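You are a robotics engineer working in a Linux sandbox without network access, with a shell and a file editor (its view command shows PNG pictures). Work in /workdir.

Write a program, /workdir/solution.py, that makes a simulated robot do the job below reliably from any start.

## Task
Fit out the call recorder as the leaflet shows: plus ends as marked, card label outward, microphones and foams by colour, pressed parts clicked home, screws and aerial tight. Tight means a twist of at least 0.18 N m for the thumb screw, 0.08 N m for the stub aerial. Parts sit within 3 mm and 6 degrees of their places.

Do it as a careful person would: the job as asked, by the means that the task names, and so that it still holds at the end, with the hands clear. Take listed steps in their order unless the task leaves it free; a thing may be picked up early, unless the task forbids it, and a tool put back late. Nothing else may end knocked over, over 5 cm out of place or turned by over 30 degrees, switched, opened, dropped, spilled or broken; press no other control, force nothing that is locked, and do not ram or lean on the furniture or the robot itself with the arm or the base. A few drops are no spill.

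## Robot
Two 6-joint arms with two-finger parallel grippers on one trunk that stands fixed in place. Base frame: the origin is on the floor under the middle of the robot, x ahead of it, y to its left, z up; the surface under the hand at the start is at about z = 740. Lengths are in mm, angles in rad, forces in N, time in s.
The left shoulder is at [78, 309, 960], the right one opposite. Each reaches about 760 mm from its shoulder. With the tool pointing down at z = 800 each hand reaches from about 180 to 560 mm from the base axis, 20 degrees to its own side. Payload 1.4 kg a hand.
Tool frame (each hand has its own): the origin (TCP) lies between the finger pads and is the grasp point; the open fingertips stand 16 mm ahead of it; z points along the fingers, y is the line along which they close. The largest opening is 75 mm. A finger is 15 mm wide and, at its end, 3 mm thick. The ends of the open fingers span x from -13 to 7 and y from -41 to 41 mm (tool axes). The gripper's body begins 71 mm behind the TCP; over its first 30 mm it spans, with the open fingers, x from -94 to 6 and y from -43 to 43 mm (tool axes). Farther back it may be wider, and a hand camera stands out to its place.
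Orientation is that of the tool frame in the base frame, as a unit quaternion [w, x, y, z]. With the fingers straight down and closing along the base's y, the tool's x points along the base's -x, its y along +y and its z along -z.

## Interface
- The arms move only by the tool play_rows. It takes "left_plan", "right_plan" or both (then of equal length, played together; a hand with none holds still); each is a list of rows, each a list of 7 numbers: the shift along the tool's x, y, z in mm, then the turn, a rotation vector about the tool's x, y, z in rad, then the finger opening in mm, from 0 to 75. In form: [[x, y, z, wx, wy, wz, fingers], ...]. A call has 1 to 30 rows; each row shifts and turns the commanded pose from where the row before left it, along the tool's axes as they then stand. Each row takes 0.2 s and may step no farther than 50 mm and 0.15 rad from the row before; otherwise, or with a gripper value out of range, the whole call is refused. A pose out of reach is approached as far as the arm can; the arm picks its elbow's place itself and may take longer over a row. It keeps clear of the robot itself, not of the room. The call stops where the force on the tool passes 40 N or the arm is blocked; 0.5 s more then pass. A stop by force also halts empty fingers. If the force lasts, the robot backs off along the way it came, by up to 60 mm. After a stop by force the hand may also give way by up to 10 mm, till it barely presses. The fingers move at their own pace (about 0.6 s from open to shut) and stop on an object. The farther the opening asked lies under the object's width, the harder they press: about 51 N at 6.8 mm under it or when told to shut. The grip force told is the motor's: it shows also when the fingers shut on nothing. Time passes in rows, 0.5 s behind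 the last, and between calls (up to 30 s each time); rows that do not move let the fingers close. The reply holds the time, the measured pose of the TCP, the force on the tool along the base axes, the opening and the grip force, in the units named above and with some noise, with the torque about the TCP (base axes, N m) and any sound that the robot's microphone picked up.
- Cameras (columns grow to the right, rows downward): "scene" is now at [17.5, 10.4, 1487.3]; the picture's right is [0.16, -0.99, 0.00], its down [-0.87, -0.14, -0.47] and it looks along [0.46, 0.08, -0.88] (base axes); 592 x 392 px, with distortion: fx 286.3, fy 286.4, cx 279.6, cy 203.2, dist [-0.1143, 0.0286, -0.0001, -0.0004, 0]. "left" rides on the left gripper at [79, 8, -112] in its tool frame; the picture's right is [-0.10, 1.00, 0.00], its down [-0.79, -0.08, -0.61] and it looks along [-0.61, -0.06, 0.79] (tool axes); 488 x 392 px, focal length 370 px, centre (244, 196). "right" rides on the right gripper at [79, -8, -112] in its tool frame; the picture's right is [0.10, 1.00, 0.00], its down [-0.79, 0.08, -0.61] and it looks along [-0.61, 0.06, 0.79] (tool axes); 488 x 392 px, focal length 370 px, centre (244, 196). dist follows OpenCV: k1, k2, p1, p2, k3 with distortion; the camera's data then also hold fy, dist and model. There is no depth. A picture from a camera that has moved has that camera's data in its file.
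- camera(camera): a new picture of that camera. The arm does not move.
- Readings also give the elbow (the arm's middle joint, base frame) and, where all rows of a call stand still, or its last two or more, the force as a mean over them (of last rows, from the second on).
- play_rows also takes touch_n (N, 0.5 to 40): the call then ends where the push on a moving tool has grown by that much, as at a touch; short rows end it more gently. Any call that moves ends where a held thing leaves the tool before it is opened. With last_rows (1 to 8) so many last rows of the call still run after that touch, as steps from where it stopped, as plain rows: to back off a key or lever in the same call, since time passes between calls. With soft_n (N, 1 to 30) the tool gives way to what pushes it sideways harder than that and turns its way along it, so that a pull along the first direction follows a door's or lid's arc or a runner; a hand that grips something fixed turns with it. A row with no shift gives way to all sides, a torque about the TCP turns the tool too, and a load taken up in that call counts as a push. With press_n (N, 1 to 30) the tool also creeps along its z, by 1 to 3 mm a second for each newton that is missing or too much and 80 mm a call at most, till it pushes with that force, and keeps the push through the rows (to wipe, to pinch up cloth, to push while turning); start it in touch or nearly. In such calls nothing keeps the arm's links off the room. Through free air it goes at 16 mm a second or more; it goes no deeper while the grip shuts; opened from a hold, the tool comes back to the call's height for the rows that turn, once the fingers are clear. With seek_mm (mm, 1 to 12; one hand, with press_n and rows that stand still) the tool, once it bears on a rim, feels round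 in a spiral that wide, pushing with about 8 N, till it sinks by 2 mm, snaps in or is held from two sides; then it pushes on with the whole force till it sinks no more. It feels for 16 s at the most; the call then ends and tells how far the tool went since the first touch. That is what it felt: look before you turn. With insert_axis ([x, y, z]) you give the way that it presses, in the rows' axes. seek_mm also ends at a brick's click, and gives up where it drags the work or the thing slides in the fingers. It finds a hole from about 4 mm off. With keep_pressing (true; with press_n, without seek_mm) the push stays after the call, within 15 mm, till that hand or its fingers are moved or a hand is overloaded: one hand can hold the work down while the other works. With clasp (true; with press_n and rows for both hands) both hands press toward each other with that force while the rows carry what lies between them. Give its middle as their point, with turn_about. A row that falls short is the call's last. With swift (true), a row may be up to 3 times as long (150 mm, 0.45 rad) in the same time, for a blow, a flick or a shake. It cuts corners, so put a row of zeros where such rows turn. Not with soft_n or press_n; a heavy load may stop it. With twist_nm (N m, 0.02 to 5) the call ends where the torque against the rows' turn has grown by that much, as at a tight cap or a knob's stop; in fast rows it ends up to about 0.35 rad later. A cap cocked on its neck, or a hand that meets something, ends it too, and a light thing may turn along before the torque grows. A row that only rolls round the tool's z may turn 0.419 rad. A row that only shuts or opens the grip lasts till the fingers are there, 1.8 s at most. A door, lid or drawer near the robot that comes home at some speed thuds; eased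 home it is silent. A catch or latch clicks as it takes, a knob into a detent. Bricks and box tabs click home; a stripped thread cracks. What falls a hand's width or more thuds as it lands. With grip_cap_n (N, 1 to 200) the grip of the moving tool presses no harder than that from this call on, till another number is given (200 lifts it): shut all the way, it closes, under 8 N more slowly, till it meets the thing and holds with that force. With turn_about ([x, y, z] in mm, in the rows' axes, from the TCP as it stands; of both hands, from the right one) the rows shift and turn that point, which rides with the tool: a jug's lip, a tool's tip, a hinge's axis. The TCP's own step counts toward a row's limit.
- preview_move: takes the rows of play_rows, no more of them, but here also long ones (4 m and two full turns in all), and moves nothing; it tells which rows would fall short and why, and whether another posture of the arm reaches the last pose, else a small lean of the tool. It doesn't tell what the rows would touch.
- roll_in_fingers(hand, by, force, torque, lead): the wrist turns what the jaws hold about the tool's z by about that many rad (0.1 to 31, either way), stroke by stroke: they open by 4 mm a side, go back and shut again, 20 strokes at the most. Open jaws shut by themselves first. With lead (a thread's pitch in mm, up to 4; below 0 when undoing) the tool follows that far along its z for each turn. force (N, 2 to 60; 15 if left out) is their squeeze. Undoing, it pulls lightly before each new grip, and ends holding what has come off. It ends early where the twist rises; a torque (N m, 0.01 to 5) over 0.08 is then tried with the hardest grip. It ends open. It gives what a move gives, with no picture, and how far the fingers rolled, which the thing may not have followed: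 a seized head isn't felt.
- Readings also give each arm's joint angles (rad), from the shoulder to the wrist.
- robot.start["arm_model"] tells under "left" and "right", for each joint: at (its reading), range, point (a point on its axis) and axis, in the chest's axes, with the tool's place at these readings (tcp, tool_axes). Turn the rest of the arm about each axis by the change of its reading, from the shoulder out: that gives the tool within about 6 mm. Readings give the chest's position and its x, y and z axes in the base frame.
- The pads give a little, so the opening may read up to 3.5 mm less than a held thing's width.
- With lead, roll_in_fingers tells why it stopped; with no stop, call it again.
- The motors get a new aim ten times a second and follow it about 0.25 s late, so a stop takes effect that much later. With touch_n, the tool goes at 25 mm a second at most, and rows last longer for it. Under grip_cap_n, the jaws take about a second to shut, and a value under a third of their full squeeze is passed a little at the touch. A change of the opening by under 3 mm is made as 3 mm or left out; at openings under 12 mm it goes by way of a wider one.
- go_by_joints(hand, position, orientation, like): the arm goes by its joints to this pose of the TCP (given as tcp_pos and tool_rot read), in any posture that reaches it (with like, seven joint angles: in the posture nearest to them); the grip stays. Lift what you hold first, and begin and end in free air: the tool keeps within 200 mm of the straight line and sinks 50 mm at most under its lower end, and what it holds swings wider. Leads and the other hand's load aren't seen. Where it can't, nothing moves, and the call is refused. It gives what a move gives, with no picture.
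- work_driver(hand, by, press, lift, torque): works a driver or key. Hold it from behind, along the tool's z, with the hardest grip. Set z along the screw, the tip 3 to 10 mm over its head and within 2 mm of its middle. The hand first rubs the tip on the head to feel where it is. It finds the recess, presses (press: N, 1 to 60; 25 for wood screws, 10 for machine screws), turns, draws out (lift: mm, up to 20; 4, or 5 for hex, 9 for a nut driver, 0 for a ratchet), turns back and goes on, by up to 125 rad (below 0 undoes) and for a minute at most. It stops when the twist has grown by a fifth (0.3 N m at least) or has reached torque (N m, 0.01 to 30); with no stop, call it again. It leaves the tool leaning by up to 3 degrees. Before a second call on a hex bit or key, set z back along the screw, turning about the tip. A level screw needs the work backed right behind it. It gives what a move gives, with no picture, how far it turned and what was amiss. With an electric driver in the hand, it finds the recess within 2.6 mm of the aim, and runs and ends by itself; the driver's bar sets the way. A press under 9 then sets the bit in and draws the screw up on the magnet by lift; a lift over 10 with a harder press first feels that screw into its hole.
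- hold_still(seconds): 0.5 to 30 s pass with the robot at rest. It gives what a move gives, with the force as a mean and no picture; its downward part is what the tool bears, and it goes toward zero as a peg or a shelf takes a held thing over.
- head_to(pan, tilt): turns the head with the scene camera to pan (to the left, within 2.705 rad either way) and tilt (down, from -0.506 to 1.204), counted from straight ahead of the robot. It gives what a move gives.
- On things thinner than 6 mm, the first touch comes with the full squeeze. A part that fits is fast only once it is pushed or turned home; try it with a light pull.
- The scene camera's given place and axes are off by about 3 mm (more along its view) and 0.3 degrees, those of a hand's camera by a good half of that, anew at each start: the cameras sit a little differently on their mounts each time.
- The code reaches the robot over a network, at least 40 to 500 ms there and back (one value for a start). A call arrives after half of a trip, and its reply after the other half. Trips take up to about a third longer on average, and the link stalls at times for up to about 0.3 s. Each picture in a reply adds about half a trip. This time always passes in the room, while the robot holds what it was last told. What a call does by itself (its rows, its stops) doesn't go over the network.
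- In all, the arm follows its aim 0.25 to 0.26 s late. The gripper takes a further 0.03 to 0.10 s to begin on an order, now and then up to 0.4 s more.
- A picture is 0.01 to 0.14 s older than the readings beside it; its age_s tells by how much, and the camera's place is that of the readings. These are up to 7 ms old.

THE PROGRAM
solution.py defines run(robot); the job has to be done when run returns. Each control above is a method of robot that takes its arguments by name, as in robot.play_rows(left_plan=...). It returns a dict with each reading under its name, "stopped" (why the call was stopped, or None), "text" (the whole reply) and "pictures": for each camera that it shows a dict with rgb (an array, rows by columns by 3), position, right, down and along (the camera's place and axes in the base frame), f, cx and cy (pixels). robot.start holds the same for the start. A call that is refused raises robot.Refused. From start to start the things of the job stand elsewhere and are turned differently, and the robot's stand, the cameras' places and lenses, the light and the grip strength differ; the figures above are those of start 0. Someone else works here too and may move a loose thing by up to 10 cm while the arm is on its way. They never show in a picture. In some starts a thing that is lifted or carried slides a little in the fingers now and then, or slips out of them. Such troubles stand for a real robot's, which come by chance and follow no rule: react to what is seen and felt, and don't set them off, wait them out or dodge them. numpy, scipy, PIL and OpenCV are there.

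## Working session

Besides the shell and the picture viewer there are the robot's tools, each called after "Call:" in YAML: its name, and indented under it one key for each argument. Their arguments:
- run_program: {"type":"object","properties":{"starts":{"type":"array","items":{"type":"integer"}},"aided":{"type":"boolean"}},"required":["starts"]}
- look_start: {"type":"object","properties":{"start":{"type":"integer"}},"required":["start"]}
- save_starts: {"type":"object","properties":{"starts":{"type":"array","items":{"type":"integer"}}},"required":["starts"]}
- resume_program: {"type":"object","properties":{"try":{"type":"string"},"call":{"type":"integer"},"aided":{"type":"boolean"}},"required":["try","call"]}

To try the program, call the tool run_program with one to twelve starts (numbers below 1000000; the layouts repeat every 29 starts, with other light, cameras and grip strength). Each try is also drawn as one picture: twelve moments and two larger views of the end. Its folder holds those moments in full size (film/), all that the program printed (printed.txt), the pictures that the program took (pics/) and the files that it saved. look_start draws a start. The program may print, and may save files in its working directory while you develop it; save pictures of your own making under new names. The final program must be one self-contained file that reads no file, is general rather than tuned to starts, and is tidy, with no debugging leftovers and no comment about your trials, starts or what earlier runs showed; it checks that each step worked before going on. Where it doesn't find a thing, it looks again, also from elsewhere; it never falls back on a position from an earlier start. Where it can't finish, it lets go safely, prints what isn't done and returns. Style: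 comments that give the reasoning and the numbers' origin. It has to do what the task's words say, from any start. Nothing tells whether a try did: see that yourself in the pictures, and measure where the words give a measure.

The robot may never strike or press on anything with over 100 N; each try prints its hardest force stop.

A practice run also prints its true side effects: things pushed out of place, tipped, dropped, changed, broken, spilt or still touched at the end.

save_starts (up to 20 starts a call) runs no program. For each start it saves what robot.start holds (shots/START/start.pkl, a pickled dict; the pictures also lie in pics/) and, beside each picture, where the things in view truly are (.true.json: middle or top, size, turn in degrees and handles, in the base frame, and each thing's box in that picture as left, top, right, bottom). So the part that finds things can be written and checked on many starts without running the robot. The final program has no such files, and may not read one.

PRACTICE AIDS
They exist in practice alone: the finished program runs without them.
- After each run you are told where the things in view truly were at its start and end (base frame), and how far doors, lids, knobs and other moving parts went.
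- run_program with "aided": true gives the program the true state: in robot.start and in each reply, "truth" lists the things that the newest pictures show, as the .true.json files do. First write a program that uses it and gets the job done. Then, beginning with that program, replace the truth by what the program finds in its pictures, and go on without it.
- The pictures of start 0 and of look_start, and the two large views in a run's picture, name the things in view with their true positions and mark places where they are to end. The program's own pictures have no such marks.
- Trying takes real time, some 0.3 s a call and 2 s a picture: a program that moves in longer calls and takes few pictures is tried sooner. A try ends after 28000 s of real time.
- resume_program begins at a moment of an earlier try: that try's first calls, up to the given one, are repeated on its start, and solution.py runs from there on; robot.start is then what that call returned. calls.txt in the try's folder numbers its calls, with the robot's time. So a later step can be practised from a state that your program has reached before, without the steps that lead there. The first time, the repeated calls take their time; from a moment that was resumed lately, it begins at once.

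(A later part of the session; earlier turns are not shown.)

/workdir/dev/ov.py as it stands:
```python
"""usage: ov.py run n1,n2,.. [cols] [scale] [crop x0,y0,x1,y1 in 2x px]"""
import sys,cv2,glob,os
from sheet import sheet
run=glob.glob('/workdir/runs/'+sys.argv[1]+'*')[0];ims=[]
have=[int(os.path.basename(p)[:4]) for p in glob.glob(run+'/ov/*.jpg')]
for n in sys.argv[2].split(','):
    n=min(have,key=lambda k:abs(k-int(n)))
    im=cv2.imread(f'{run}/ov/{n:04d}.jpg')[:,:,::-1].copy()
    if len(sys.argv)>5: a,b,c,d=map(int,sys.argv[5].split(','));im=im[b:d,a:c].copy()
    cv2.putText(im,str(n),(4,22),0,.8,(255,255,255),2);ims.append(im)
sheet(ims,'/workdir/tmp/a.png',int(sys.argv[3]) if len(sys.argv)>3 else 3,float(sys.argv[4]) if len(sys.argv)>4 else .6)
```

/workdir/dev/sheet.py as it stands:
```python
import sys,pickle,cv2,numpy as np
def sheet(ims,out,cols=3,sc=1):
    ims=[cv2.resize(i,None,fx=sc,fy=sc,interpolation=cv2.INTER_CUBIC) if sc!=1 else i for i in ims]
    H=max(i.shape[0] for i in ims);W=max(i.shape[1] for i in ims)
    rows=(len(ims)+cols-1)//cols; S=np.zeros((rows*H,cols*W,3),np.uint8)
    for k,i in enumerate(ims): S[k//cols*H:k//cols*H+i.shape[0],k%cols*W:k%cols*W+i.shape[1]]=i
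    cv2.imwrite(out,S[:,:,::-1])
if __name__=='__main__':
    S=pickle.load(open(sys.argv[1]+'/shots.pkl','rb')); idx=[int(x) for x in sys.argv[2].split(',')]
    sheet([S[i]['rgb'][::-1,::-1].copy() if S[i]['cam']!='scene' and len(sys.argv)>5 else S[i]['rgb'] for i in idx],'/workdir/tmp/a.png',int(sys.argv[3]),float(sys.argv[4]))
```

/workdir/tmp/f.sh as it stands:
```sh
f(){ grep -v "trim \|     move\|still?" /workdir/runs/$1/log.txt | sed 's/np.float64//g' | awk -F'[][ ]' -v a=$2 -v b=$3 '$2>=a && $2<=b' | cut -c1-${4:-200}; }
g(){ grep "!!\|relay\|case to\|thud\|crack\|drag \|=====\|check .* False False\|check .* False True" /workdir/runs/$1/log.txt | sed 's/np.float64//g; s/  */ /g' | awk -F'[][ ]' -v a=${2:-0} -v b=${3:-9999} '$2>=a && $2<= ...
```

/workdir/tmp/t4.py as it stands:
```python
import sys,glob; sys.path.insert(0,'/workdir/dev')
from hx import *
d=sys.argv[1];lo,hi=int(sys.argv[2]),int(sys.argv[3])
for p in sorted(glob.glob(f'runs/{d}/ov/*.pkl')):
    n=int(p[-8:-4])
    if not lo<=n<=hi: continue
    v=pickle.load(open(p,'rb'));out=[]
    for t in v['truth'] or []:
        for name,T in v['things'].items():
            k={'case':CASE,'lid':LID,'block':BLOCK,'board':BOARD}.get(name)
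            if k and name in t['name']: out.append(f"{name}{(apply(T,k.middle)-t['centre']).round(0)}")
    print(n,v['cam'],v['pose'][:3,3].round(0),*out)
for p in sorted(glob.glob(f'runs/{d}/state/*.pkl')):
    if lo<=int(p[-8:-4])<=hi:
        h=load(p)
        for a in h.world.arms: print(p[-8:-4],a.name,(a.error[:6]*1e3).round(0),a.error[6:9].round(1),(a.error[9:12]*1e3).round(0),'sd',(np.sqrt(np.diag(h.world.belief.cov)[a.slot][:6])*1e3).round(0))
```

```bash
cd /workdir && . tmp/f.sh; f 034_start92 823 905 170 | grep -v "bear\|hop\|advance"; f 034_start104 985 1060 170 | grep -v "bear\|hop\|advance"; python dev/ov.py 034_start92 843,845,862,865 2 1 200,100,800,600
```

```text
[823 1533] look right [('red microphone', (0.43), (0.95))] ov/0823.jpg
[823 1533] drag red microphone right -0.25 [-79.67 -46.     0.  ] [ 0.75  0.21 -0.62] [-0.27  0.96 -0.  ] [23.24 13.42  5.5 ] [719.0, -120.0, 750.0] yaw -79.0 tilt 94
[828 1541]  dragging [21.35 14.33  5.1 ] [-1.8, 0.7, 3.3]
[829 1542]  dragging [21.42 14.15  4.77] [-4.3, -0.4, 2.7]
[830 1547]  dragging [-55.6  -31.91   5.68] [4.6, 0.7, 0.3]
[835 1553] look right [('red microphone', (0.51), (1.0))] ov/0835.jpg
[835 1553] dragged True [-84.24 -46.76   0.19] [635.0, -166.0, 750.0] yaw -94.0 tilt 94
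[838 1559] inspect right [ 635.45 -164.7   751.04] doubt: ['leaflet'] ov/0838.jpg
[838 1559] relay red microphone right 16.3 [297.   -97.   752.25] [ 0.71 -0.71 -0.07]
[842 1574] look right [('red microphone', (0.59), (0.83))] ov/0842.jpg
[845 1577] look right [('red microphone', (0.59), (0.73))] ov/0845.jpg
[848 1582] at grip 14 [-0.33  0.44 -0.44 -0.   -0.    0.  ]
[849 1583] shut 25.3 49.8
[849 1583] !! Trying again: the fingers shut to 25.3 mm on the red microphone
[856 1594] inspect right [ 635.44 -166.21  750.63] doubt: ['leaflet'] ov/0856.jpg
[856 1594] relay red microphone right 19.3 [297.   -97.   752.25] [ 0.71 -0.71 -0.07]
[860 1610] look right [('red microphone', (0.6), (0.85))] ov/0860.jpg
[863 1613] look right [('red microphone', (0.59), (0.74))] ov/0863.jpg
[867 1619] at grip 14 [-0.18  0.29  1.66 -0.02  0.01 -0.01]
[868 1620] shut 25.8 49.8
[868 1620] !! Trying again: the fingers shut to 25.8 mm on the red microphone
[875 1629] inspect right [ 635.63 -166.25  750.58] doubt: ['leaflet'] ov/0875.jpg
[875 1629] relay red microphone right 22.3 [297.   -97.   752.25] [ 0.71 -0.71 -0.07]
[879 1643] look right [('red microphone', (0.62), (0.86))] ov/0879.jpg
[884 1647] look right [('red microphone', (0.56), (0.66))] ov/0884.jpg
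[889 1654] at grip 14 [-0.24 -0.77  1.14 -0.01  0.02  0.01]
[890 1655] shut 19.6 50.1
[891 1658] lifted [ 5.29 -3.15  3.68  0.01  0.01 -0.01]
[893 1659] look right [('red microphone', (0.57), (0.99))] ov/0893.jpg
[893 1659] in hand [ 0.31 -0.19 -1.53 -0.01 -0.03 -0.  ] red microphone:[-2.1  2.3  1. ]
[896 1666] look right [('red microphone', (0.45), (0.99))] ov/0896.jpg
[898 1670] down [-1.01 -3.88 -1.24  0.01 -0.01 -0.02] [-2.7, -1.5, 6.2]
[905 1678] look right [('red microphone', (0.51), (0.99))] ov/0905.jpg
[905 1678] ===== red microphone red microphone right 5.1 [-0.36  0.35 -0.87] [321.0, -123.0, 750.0] yaw -127.0 tilt 94
[990 1892] look right [('case', (0.75), (0.8)), ('aerial', (0.69), (1.0))] ov/0990.jpg
[990 1892] check aerial True True 0 True [0.06 0.44 0.  ] [386.0, -258.0, 815.0] yaw 91.0 tilt 0 [405.0, -201.0, 764.0] yaw 162.0 tilt 0
[990 1892] relay red microphone right 11.5 [383.   -23.   752.25] [-0.71  0.71 -0.07]
[994 1903] look right [('red microphone', (0.59), (0.99))] ov/0994.jpg
[999 1908] look right [('red microphone', (0.57), (0.93))] ov/0999.jpg
[1004 1916] at grip 14 [ 0.99  0.51  0.51 -0.01  0.   -0.01]
[1005 1917] shut 25.4 49.4
[1005 1917] !! Trying again: the fingers shut to 25.4 mm on the red microphone
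[1012 1929] inspect right [ 592.18 -352.53  750.03] doubt: ['leaflet'] ov/1012.jpg
[1012 1929] relay red microphone right 14.5 [383.   -23.   752.25] [-0.71  0.71 -0.07]
[1018 1942] look right [('red microphone', (0.56), (0.99))] ov/1018.jpg
[1021 1945] look right [('red microphone', (0.56), (0.95))] ov/1021.jpg
[1025 1952] at grip 14 [-0.15  0.42 -1.02  0.   -0.   -0.  ]
[1026 1953] shut 25.4 50.6
[1026 1953] !! Trying again: the fingers shut to 25.4 mm on the red microphone
[1033 1966] inspect right [ 593.04 -352.21  749.73] doubt: ['leaflet'] ov/1033.jpg
[1033 1966] relay red microphone right 16.3 [383.   -23.   752.25] [-0.71  0.71 -0.07]
[1038 1981] look right [('red microphone', (0.57), (0.78))] ov/1038.jpg
[1041 1984] look right [('red microphone', (0.56), (1.0))] ov/1041.jpg
[1044 1989] at grip 14 [-1.69  0.16 -0.4   0.01  0.02  0.  ]
[1045 1990] shut 14.7 51.2
[1046 1993] lifted [ 8.07  3.21  4.39 -0.01  0.01  0.02]
[1048 1994] look right [('red microphone', (0.6), (0.99))] ov/1048.jpg
[1048 1994] in hand [ 1.34 -0.05 -0.66 -0.   -0.02 -0.  ] red microphone:[-1.1 -1.8  1. ]
[1051 2001] look right [('red microphone', (0.62), (0.99))] ov/1051.jpg
[1053 2005] down [ 1.6   0.63 -1.16  0.    0.    0.  ] [0.0, -0.7, 3.1]
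[1059 2012] look right [('red microphone', (0.57), (0.8))] ov/1059.jpg
[1059 2012] ===== red microphone red microphone right 5.0 [ 0.45 -0.45 -0.77] [361.0, -3.0, 750.0] yaw 71.0 tilt 94
```

View /workdir/tmp/a.png

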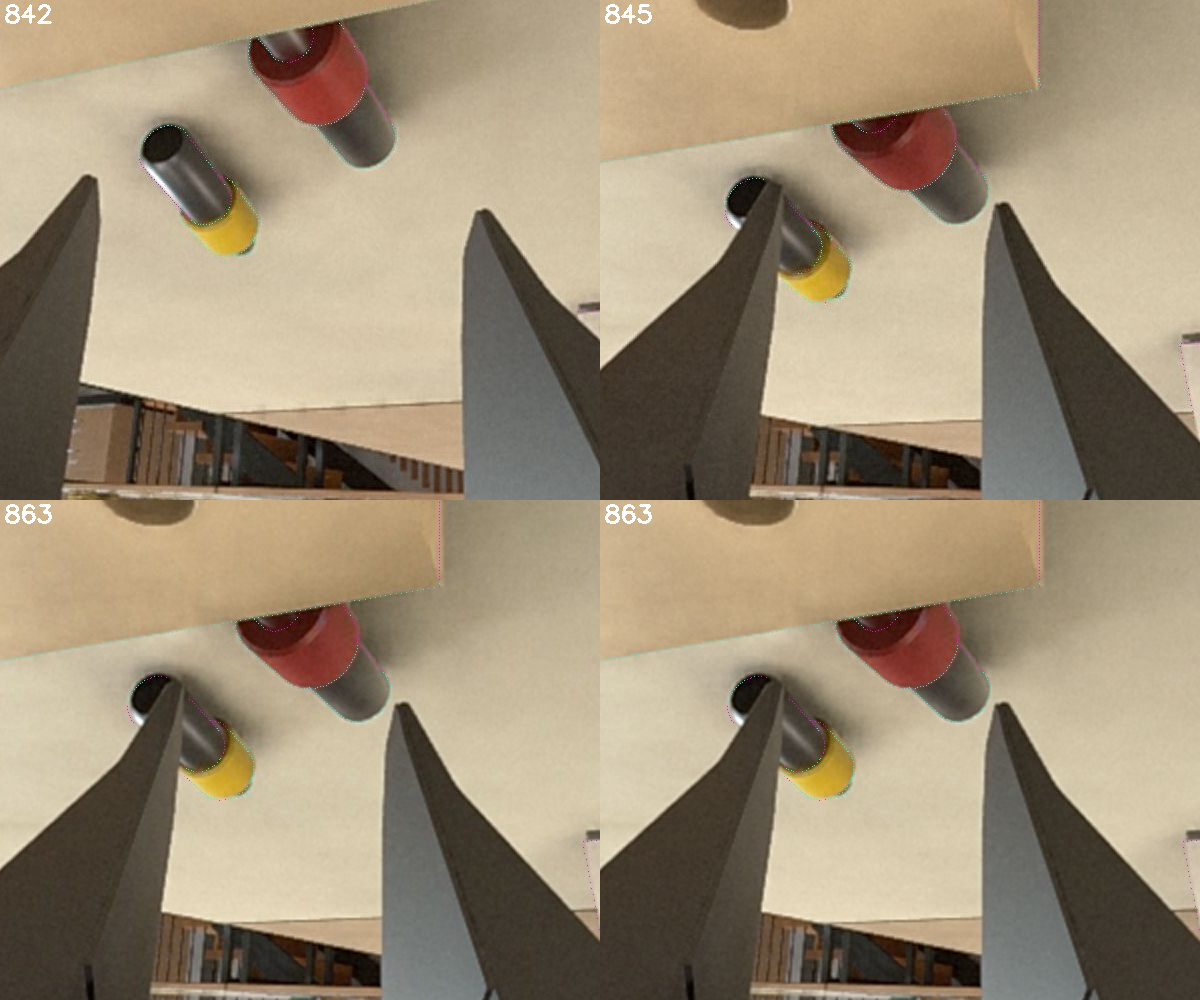

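```bash
cd /workdir && . tmp/f.sh; f 034_start89 280 430 175 | grep -v "look\|advance" | sed 's/  */ /g'; echo ...; f 034_start89 525 760 175 | grep -v "look\|advance" | sed 's/  */ /g'; python tmp/t4.py 034_start89 280 700 | tail -12
```

```text
[280 488] check cell 3 True True 1 True [1.06 1.68 0.03] [341.0, -79.0, 762.0] yaw 180.0 tilt 44 [348.0, -123.0, 764.0] yaw -180.0 tilt 0
[280 488] ===== card card left 3.8 [-0.02 -0.26 -0.97] [442.0, 196.0, 765.0] yaw -94.0 tilt 0
[291 509] at grip 14 [ 0.98 0.64 0.06 -0.01 -0. 0. ]
[292 510] shut 1.0 51.5
[293 513] lifted [ 0.67 2.64 1.86 -0.01 0.01 0. ]
[300 523] in hand [-1.74 0.24 0.25 0. 0.01 -0. ] case:[5.1 0.3 0.4] card:[4.9 0.9 0.9]
[304 529] touch [0.62 3.26 9.46] [-1.7, 2.5, 4.5]
[310 537] hop [0.06 0.15] -> [ 1.1 -1.17 8.67] [-0.5, 1.7, 3.0] [1.4 1.23]
[311 538] pulled [ 6.16 -1.31 11.61] [0.6, 0.4, 0.2]
[313 541] drawn [14.04 -3.6 11.39] [1.4, 0.6, 5.0]
[314 542] pulled [25.67 -6.39 15.57] [2.0, -1.8, -0.9]
[316 545] upright [ 35.8 -16.3 0.65] [1.9, -2.3, -0.1]
[317 547] glided [-35.74 16.31 0.92] [3.2, -2.9, -0.4]
[317 547] !! Trying again: the card did not go down into its place
[325 563] study True [-3.65 0.25 0.96 0. 0. -0. ] [-0.26 -0. 0.97] card:[7.3 0.7 1. ] case:[5. 0.3 0.4] [379.0, 220.0, 883.0] yaw -180.0 tilt 15 ov/0325.jpg
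[334 579] in hand [-2.1 0.33 0.37 0.01 -0.01 -0.01] case:[5. 0.2 0.3] card:[6. 1.1 1. ]
[346 595] touch [ 4.2 -0.79 5.75] [-1.4, 2.7, 3.9]
[357 609] hop [-0.02 -0.02] -> [ 0.16 0.14 11.84] [-0.7, 3.0, 4.0] [1.66 1.34]
[369 624] hop [0.08 0.35] -> [ 0.78 1.66 11.88] [-1.4, 1.8, 4.7] [1.66 1.34]
[381 640] hop [-0.5 -0.74] -> [-0.97 0.11 11.86] [-3.0, 3.8, 3.8] [1.66 1.34]
[393 655] hop [0.47 1. ] -> [ 1.02 2.18 11.9 ] [0.3, 1.5, 4.4] [1.66 1.34]
[400 664] hop [-0.17 -1.92] -> [-0.66 0.14 11.91] [0.7, 2.0, 4.6] [1.66 1.34]
[412 680] hop [0.51 1.21] -> [ 1.24 2.04 11.77] [-0.8, 4.9, 4.6] [1.66 1.34]
[422 692] hop [-1.34 4.61] -> [-0.5 6.09 6.14] [-1.5, 3.2, 1.1] [1.66 1.34]
[423 693] pulled [5.27 7.35 9.55] [0.8, -1.7, 0.0]
[425 696] upright [10.71 7.26 3.51] [-1.8, 3.7, 2.5]
[426 697] glided [-10.08 -8.36 5.25] [3.4, -3.4, 0.2]
[426 697] !! Trying again: the card did not go down into its place
...
[525 849] !! Trying again: the card did not go down into its place
[535 867] study True [-3.67 0.32 1.96 0.01 0. -0.01] [-0.27 0.01 0.96] card:[6.9 1. 2.2] case:[4.9 0.2 0.2] [380.0, 221.0, 883.0] yaw -179.0 tilt 17 ov/0535.jpg
[544 883] in hand [-2.36 0.34 1.05 0.01 -0.01 -0.01] case:[4.9 0.3 0.2] card:[6.1 0.9 1.4]
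[550 892] touch [ 0.61 3.55 10.54] [-0.8, 2.1, 5.8]
[555 898] hop [-0.17 -0.28] -> [ 0. -0.37 7.68] [1.1, -0.3, 4.5] [1.76 1.25]
[556 899] pulled [ 4.39 -0.5 10. ] [3.4, -3.4, 0.0]
[559 903] drawn [ 5.62 -0.46 7.04] [0.6, 2.1, 4.2]
[560 905] pulled [5.33 0.01 8.79] [3.2, -1.3, -0.3]
[563 909] drawn [ 6.38 -0.2 7.11] [1.0, 2.7, 4.3]
[564 910] pulled [6.06 0.32 8.9 ] [4.8, -1.7, -0.4]
[567 914] drawn [ 6.66 -0.21 7.23] [4.2, 1.4, 5.3]
[568 916] upright [ 2.22 -0.45 6.61] [-1.9, 2.6, 3.5]
[569 917] glided [-1.93 -0.48 6.55] [-1.8, 3.7, 3.7]
[570 919] bear 5.33 [ 0.49 -0.06 -2.28] [0.9, -0.7, 7.5] None None
[571 921] bear 10.67 [ 0.99 -0.07 -5.22] [1.6, -1.6, 12.3] None None
[572 922] >> heard: snap
[572 922] bear 16.0 [ 0.72 0.34 -10.11] [0.2, 1.5, 16.1] None None
[579 931] check card True True 1 True [2. 0.59 0.01] [282.0, -77.0, 762.0] yaw -180.0 tilt 2 [348.0, -123.0, 764.0] yaw -180.0 tilt 0
[579 931] ===== drier drier right 4.0 [ 0.67 0.2 -0.71] [674.0, -80.0, 755.0] yaw -109.0 tilt 0
[592 956] at grip 14 [ 1.97 -0.09 -0.18 -0.01 -0. 0. ]
[593 957] shut 17.9 51.8
[594 960] lifted [ 7.02 -0.03 4.69 -0. 0.01 -0. ]
[596 961] in hand [-0.28 -0.07 2.53 0. 0.04 -0. ] drier:[ 3.1 -1. 3.3]
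[603 973] in hand [ 0.17 -0.03 2.74 0. 0.02 0. ] case:[4.8 0.3 0.2] drier:[ 4.1 -1. 0.7]
[610 982] hop [ 0.15 -0.01] -> [-0.13 -1.53 9.68] [-2.4, -2.4, 6.8] [1.09 1.67]
[618 992] hop [-0.13 1.61] -> [2.03 2.25 4.63] [-2.8, -2.6, 8.1] [1.09 1.67]
[625 1000] hop [ 0.07 -1.6 ] -> [-0.98 -4.75 9.61] [-1.1, -2.8, 6.9] [1.09 1.67]
[631 1008] hop [-1.3 -0.01] -> [-2.27 -1.01 9.58] [-1.4, -0.9, 7.4] [1.09 1.67]
[637 1015] hop [1.28 0.27] -> [2.44 0.67 7.61] [-1.5, -3.1, 7.1] [1.09 1.67]
[643 1023] hop [-0.77 -2.19] -> [-1.88 -6.27 9.66] [-2.1, -1.9, 8.2] [1.09 1.67]
[648 1029] hop [ 1.14 -1.95] -> [-0.7 -4.35 9.69] [-0.9, -1.7, 6.9] [1.09 1.67]
[656 1039] hop [0.86 2.42] -> [2.74 2.02 4.34] [-2.5, -1.1, 7.6] [1.09 1.67]
[657 1041] glided [-1.76 -0.7 3.76] [-2.3, -9.8, 20.7]
[658 1042] bear 6.0 [-1.02 -0.31 -0.25] [-1.1, -3.5, 13.9] None None
[659 1044] !! Trying again: the drier did not go down into its place
[669 1054] in hand [ 0.16 -0.03 2.87 0. 0.02 0. ] case:[4.7 0.4 0.1] drier:[ 4.5 -2. 0.4]
[674 1061] hop [-0.09 -0.2 ] -> [-1.89 -5.36 9.89] [-0.4, -1.9, 7.4] [1.07 1.59]
[680 1068] hop [0.26 1.35] -> [2.06 2.02 5.99] [1.0, -1.3, 1.8] [1.07 1.59]
[686 1076] hop [ 0.33 -1.88] -> [-0.91 -3.27 9.79] [-1.2, -1.6, 7.5] [1.07 1.59]
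[694 1086] hop [-1.4 0.24] -> [-2.63 -2.55 9.58] [-2.1, -1.8, 6.9] [1.07 1.59]
[699 1092] hop [1.37 0.17] -> [2.85 0.81 6.53] [-0.3, -0.3, 1.7] [1.07 1.59]
[706 1101] hop [-1.12 -2.07] -> [-3.18 -6.07 9.74] [-2.0, -2.9, 7.9] [1.07 1.59]
[713 1110] hop [-0.74 2.54] -> [-1.19 -0.74 9.72] [-1.9, -1.7, 7.5] [1.07 1.59]
[721 1119] hop [ 1.59 -1.49] -> [ 0.93 -1.62 9.83] [-2.0, -4.0, 7.1] [1.07 1.59]
[728 1128] hop [1.05 1.99] -> [2.94 1.55 4.64] [-1.8, -2.9, 8.9] [1.07 1.59]
[735 1137] hop [ 0.32 -3.46] -> [-1.04 -5.81 9.73] [-0.9, -1.5, 6.3] [1.07 1.59]
[744 1148] hop [-1.79 0.97] -> [-2.54 -1.93 9.54] [-0.7, -1.9, 5.8] [1.07 1.59]
[749 1154] hop [-0.87 -0.88] -> [-1.97 -3.23 9.62] [-1.3, -0.9, 7.3] [1.07 1.59]
[750 1155] !! Trying again: the drier did not find its way in
[760 1167] in hand [ 0.29 -0.02 2.89 0. 0.02 0. ] case:[2.7 2.4 0.1] drier:[ 2.8 -0.5 0.4]
0429 left [ -0.  13.   5.  49.   2. -23.] [16.   0.4 -0.9] [  0. -16.  -0.] sd [5. 5. 6. 6. 2. 3.]
0429 right [-11.  12.   3.   8.  11.  87.] [4.2 5.2 2.5] [ -1. -11.  -1.] sd [4. 3. 4. 4. 2. 2.]
0478 left [  0.  14.   5.  48.   2. -24.] [16.1  0.4 -0.6] [ -0. -17.   0.] sd [5. 5. 6. 6. 2. 3.]
0478 right [-11.  12.   3.   9.  12.  87.] [4.2 5.1 2.2] [ -2. -12.  -1.] sd [4. 3. 4. 4. 2. 2.]
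0528 left [  1.  15.   6.  47.   2. -25.] [16.1  0.4 -0.5] [ -1. -17.   0.] sd [5. 5. 6. 6. 2. 3.]
0528 right [-11.  12.   2.  10.  12.  87.] [4.2 5.  2. ] [ -2. -12.  -1.] sd [4. 3. 4. 4. 2. 2.]
0579 left [  1.  16.   7.  45.   2. -26.] [16.1  0.2 -0.3] [ -1. -18.   0.] sd [4. 5. 6. 6. 2. 2.]
0579 right [-10.  12.   2.  11.  12.  87.] [4.2 4.9 1.8] [ -2. -12.  -1.] sd [4. 3. 4. 4. 2. 2.]
0596 left [  1.  15.   7.  45.   2. -26.] [16.1  0.3 -0.4] [ -1. -18.   0.] sd [4. 5. 6. 6. 2. 2.]
0596 right [-10.  13.   1.  10.  12.  87.] [4.1 4.9 2. ] [ -2. -11.  -1.] sd [4. 3. 4. 4. 1. 2.]
0662 left [  1.  16.   7.  46.   2. -25.] [16.1  0.4 -0.4] [ -1. -19.   0.] sd [4. 5. 6. 6. 2. 2.]
0662 right [-10.  12.  -2.  14.  12.  86.] [4.1 4.5 1.1] [ -2. -11.  -1.] sd [4. 3. 3. 3. 1. 1.]
```

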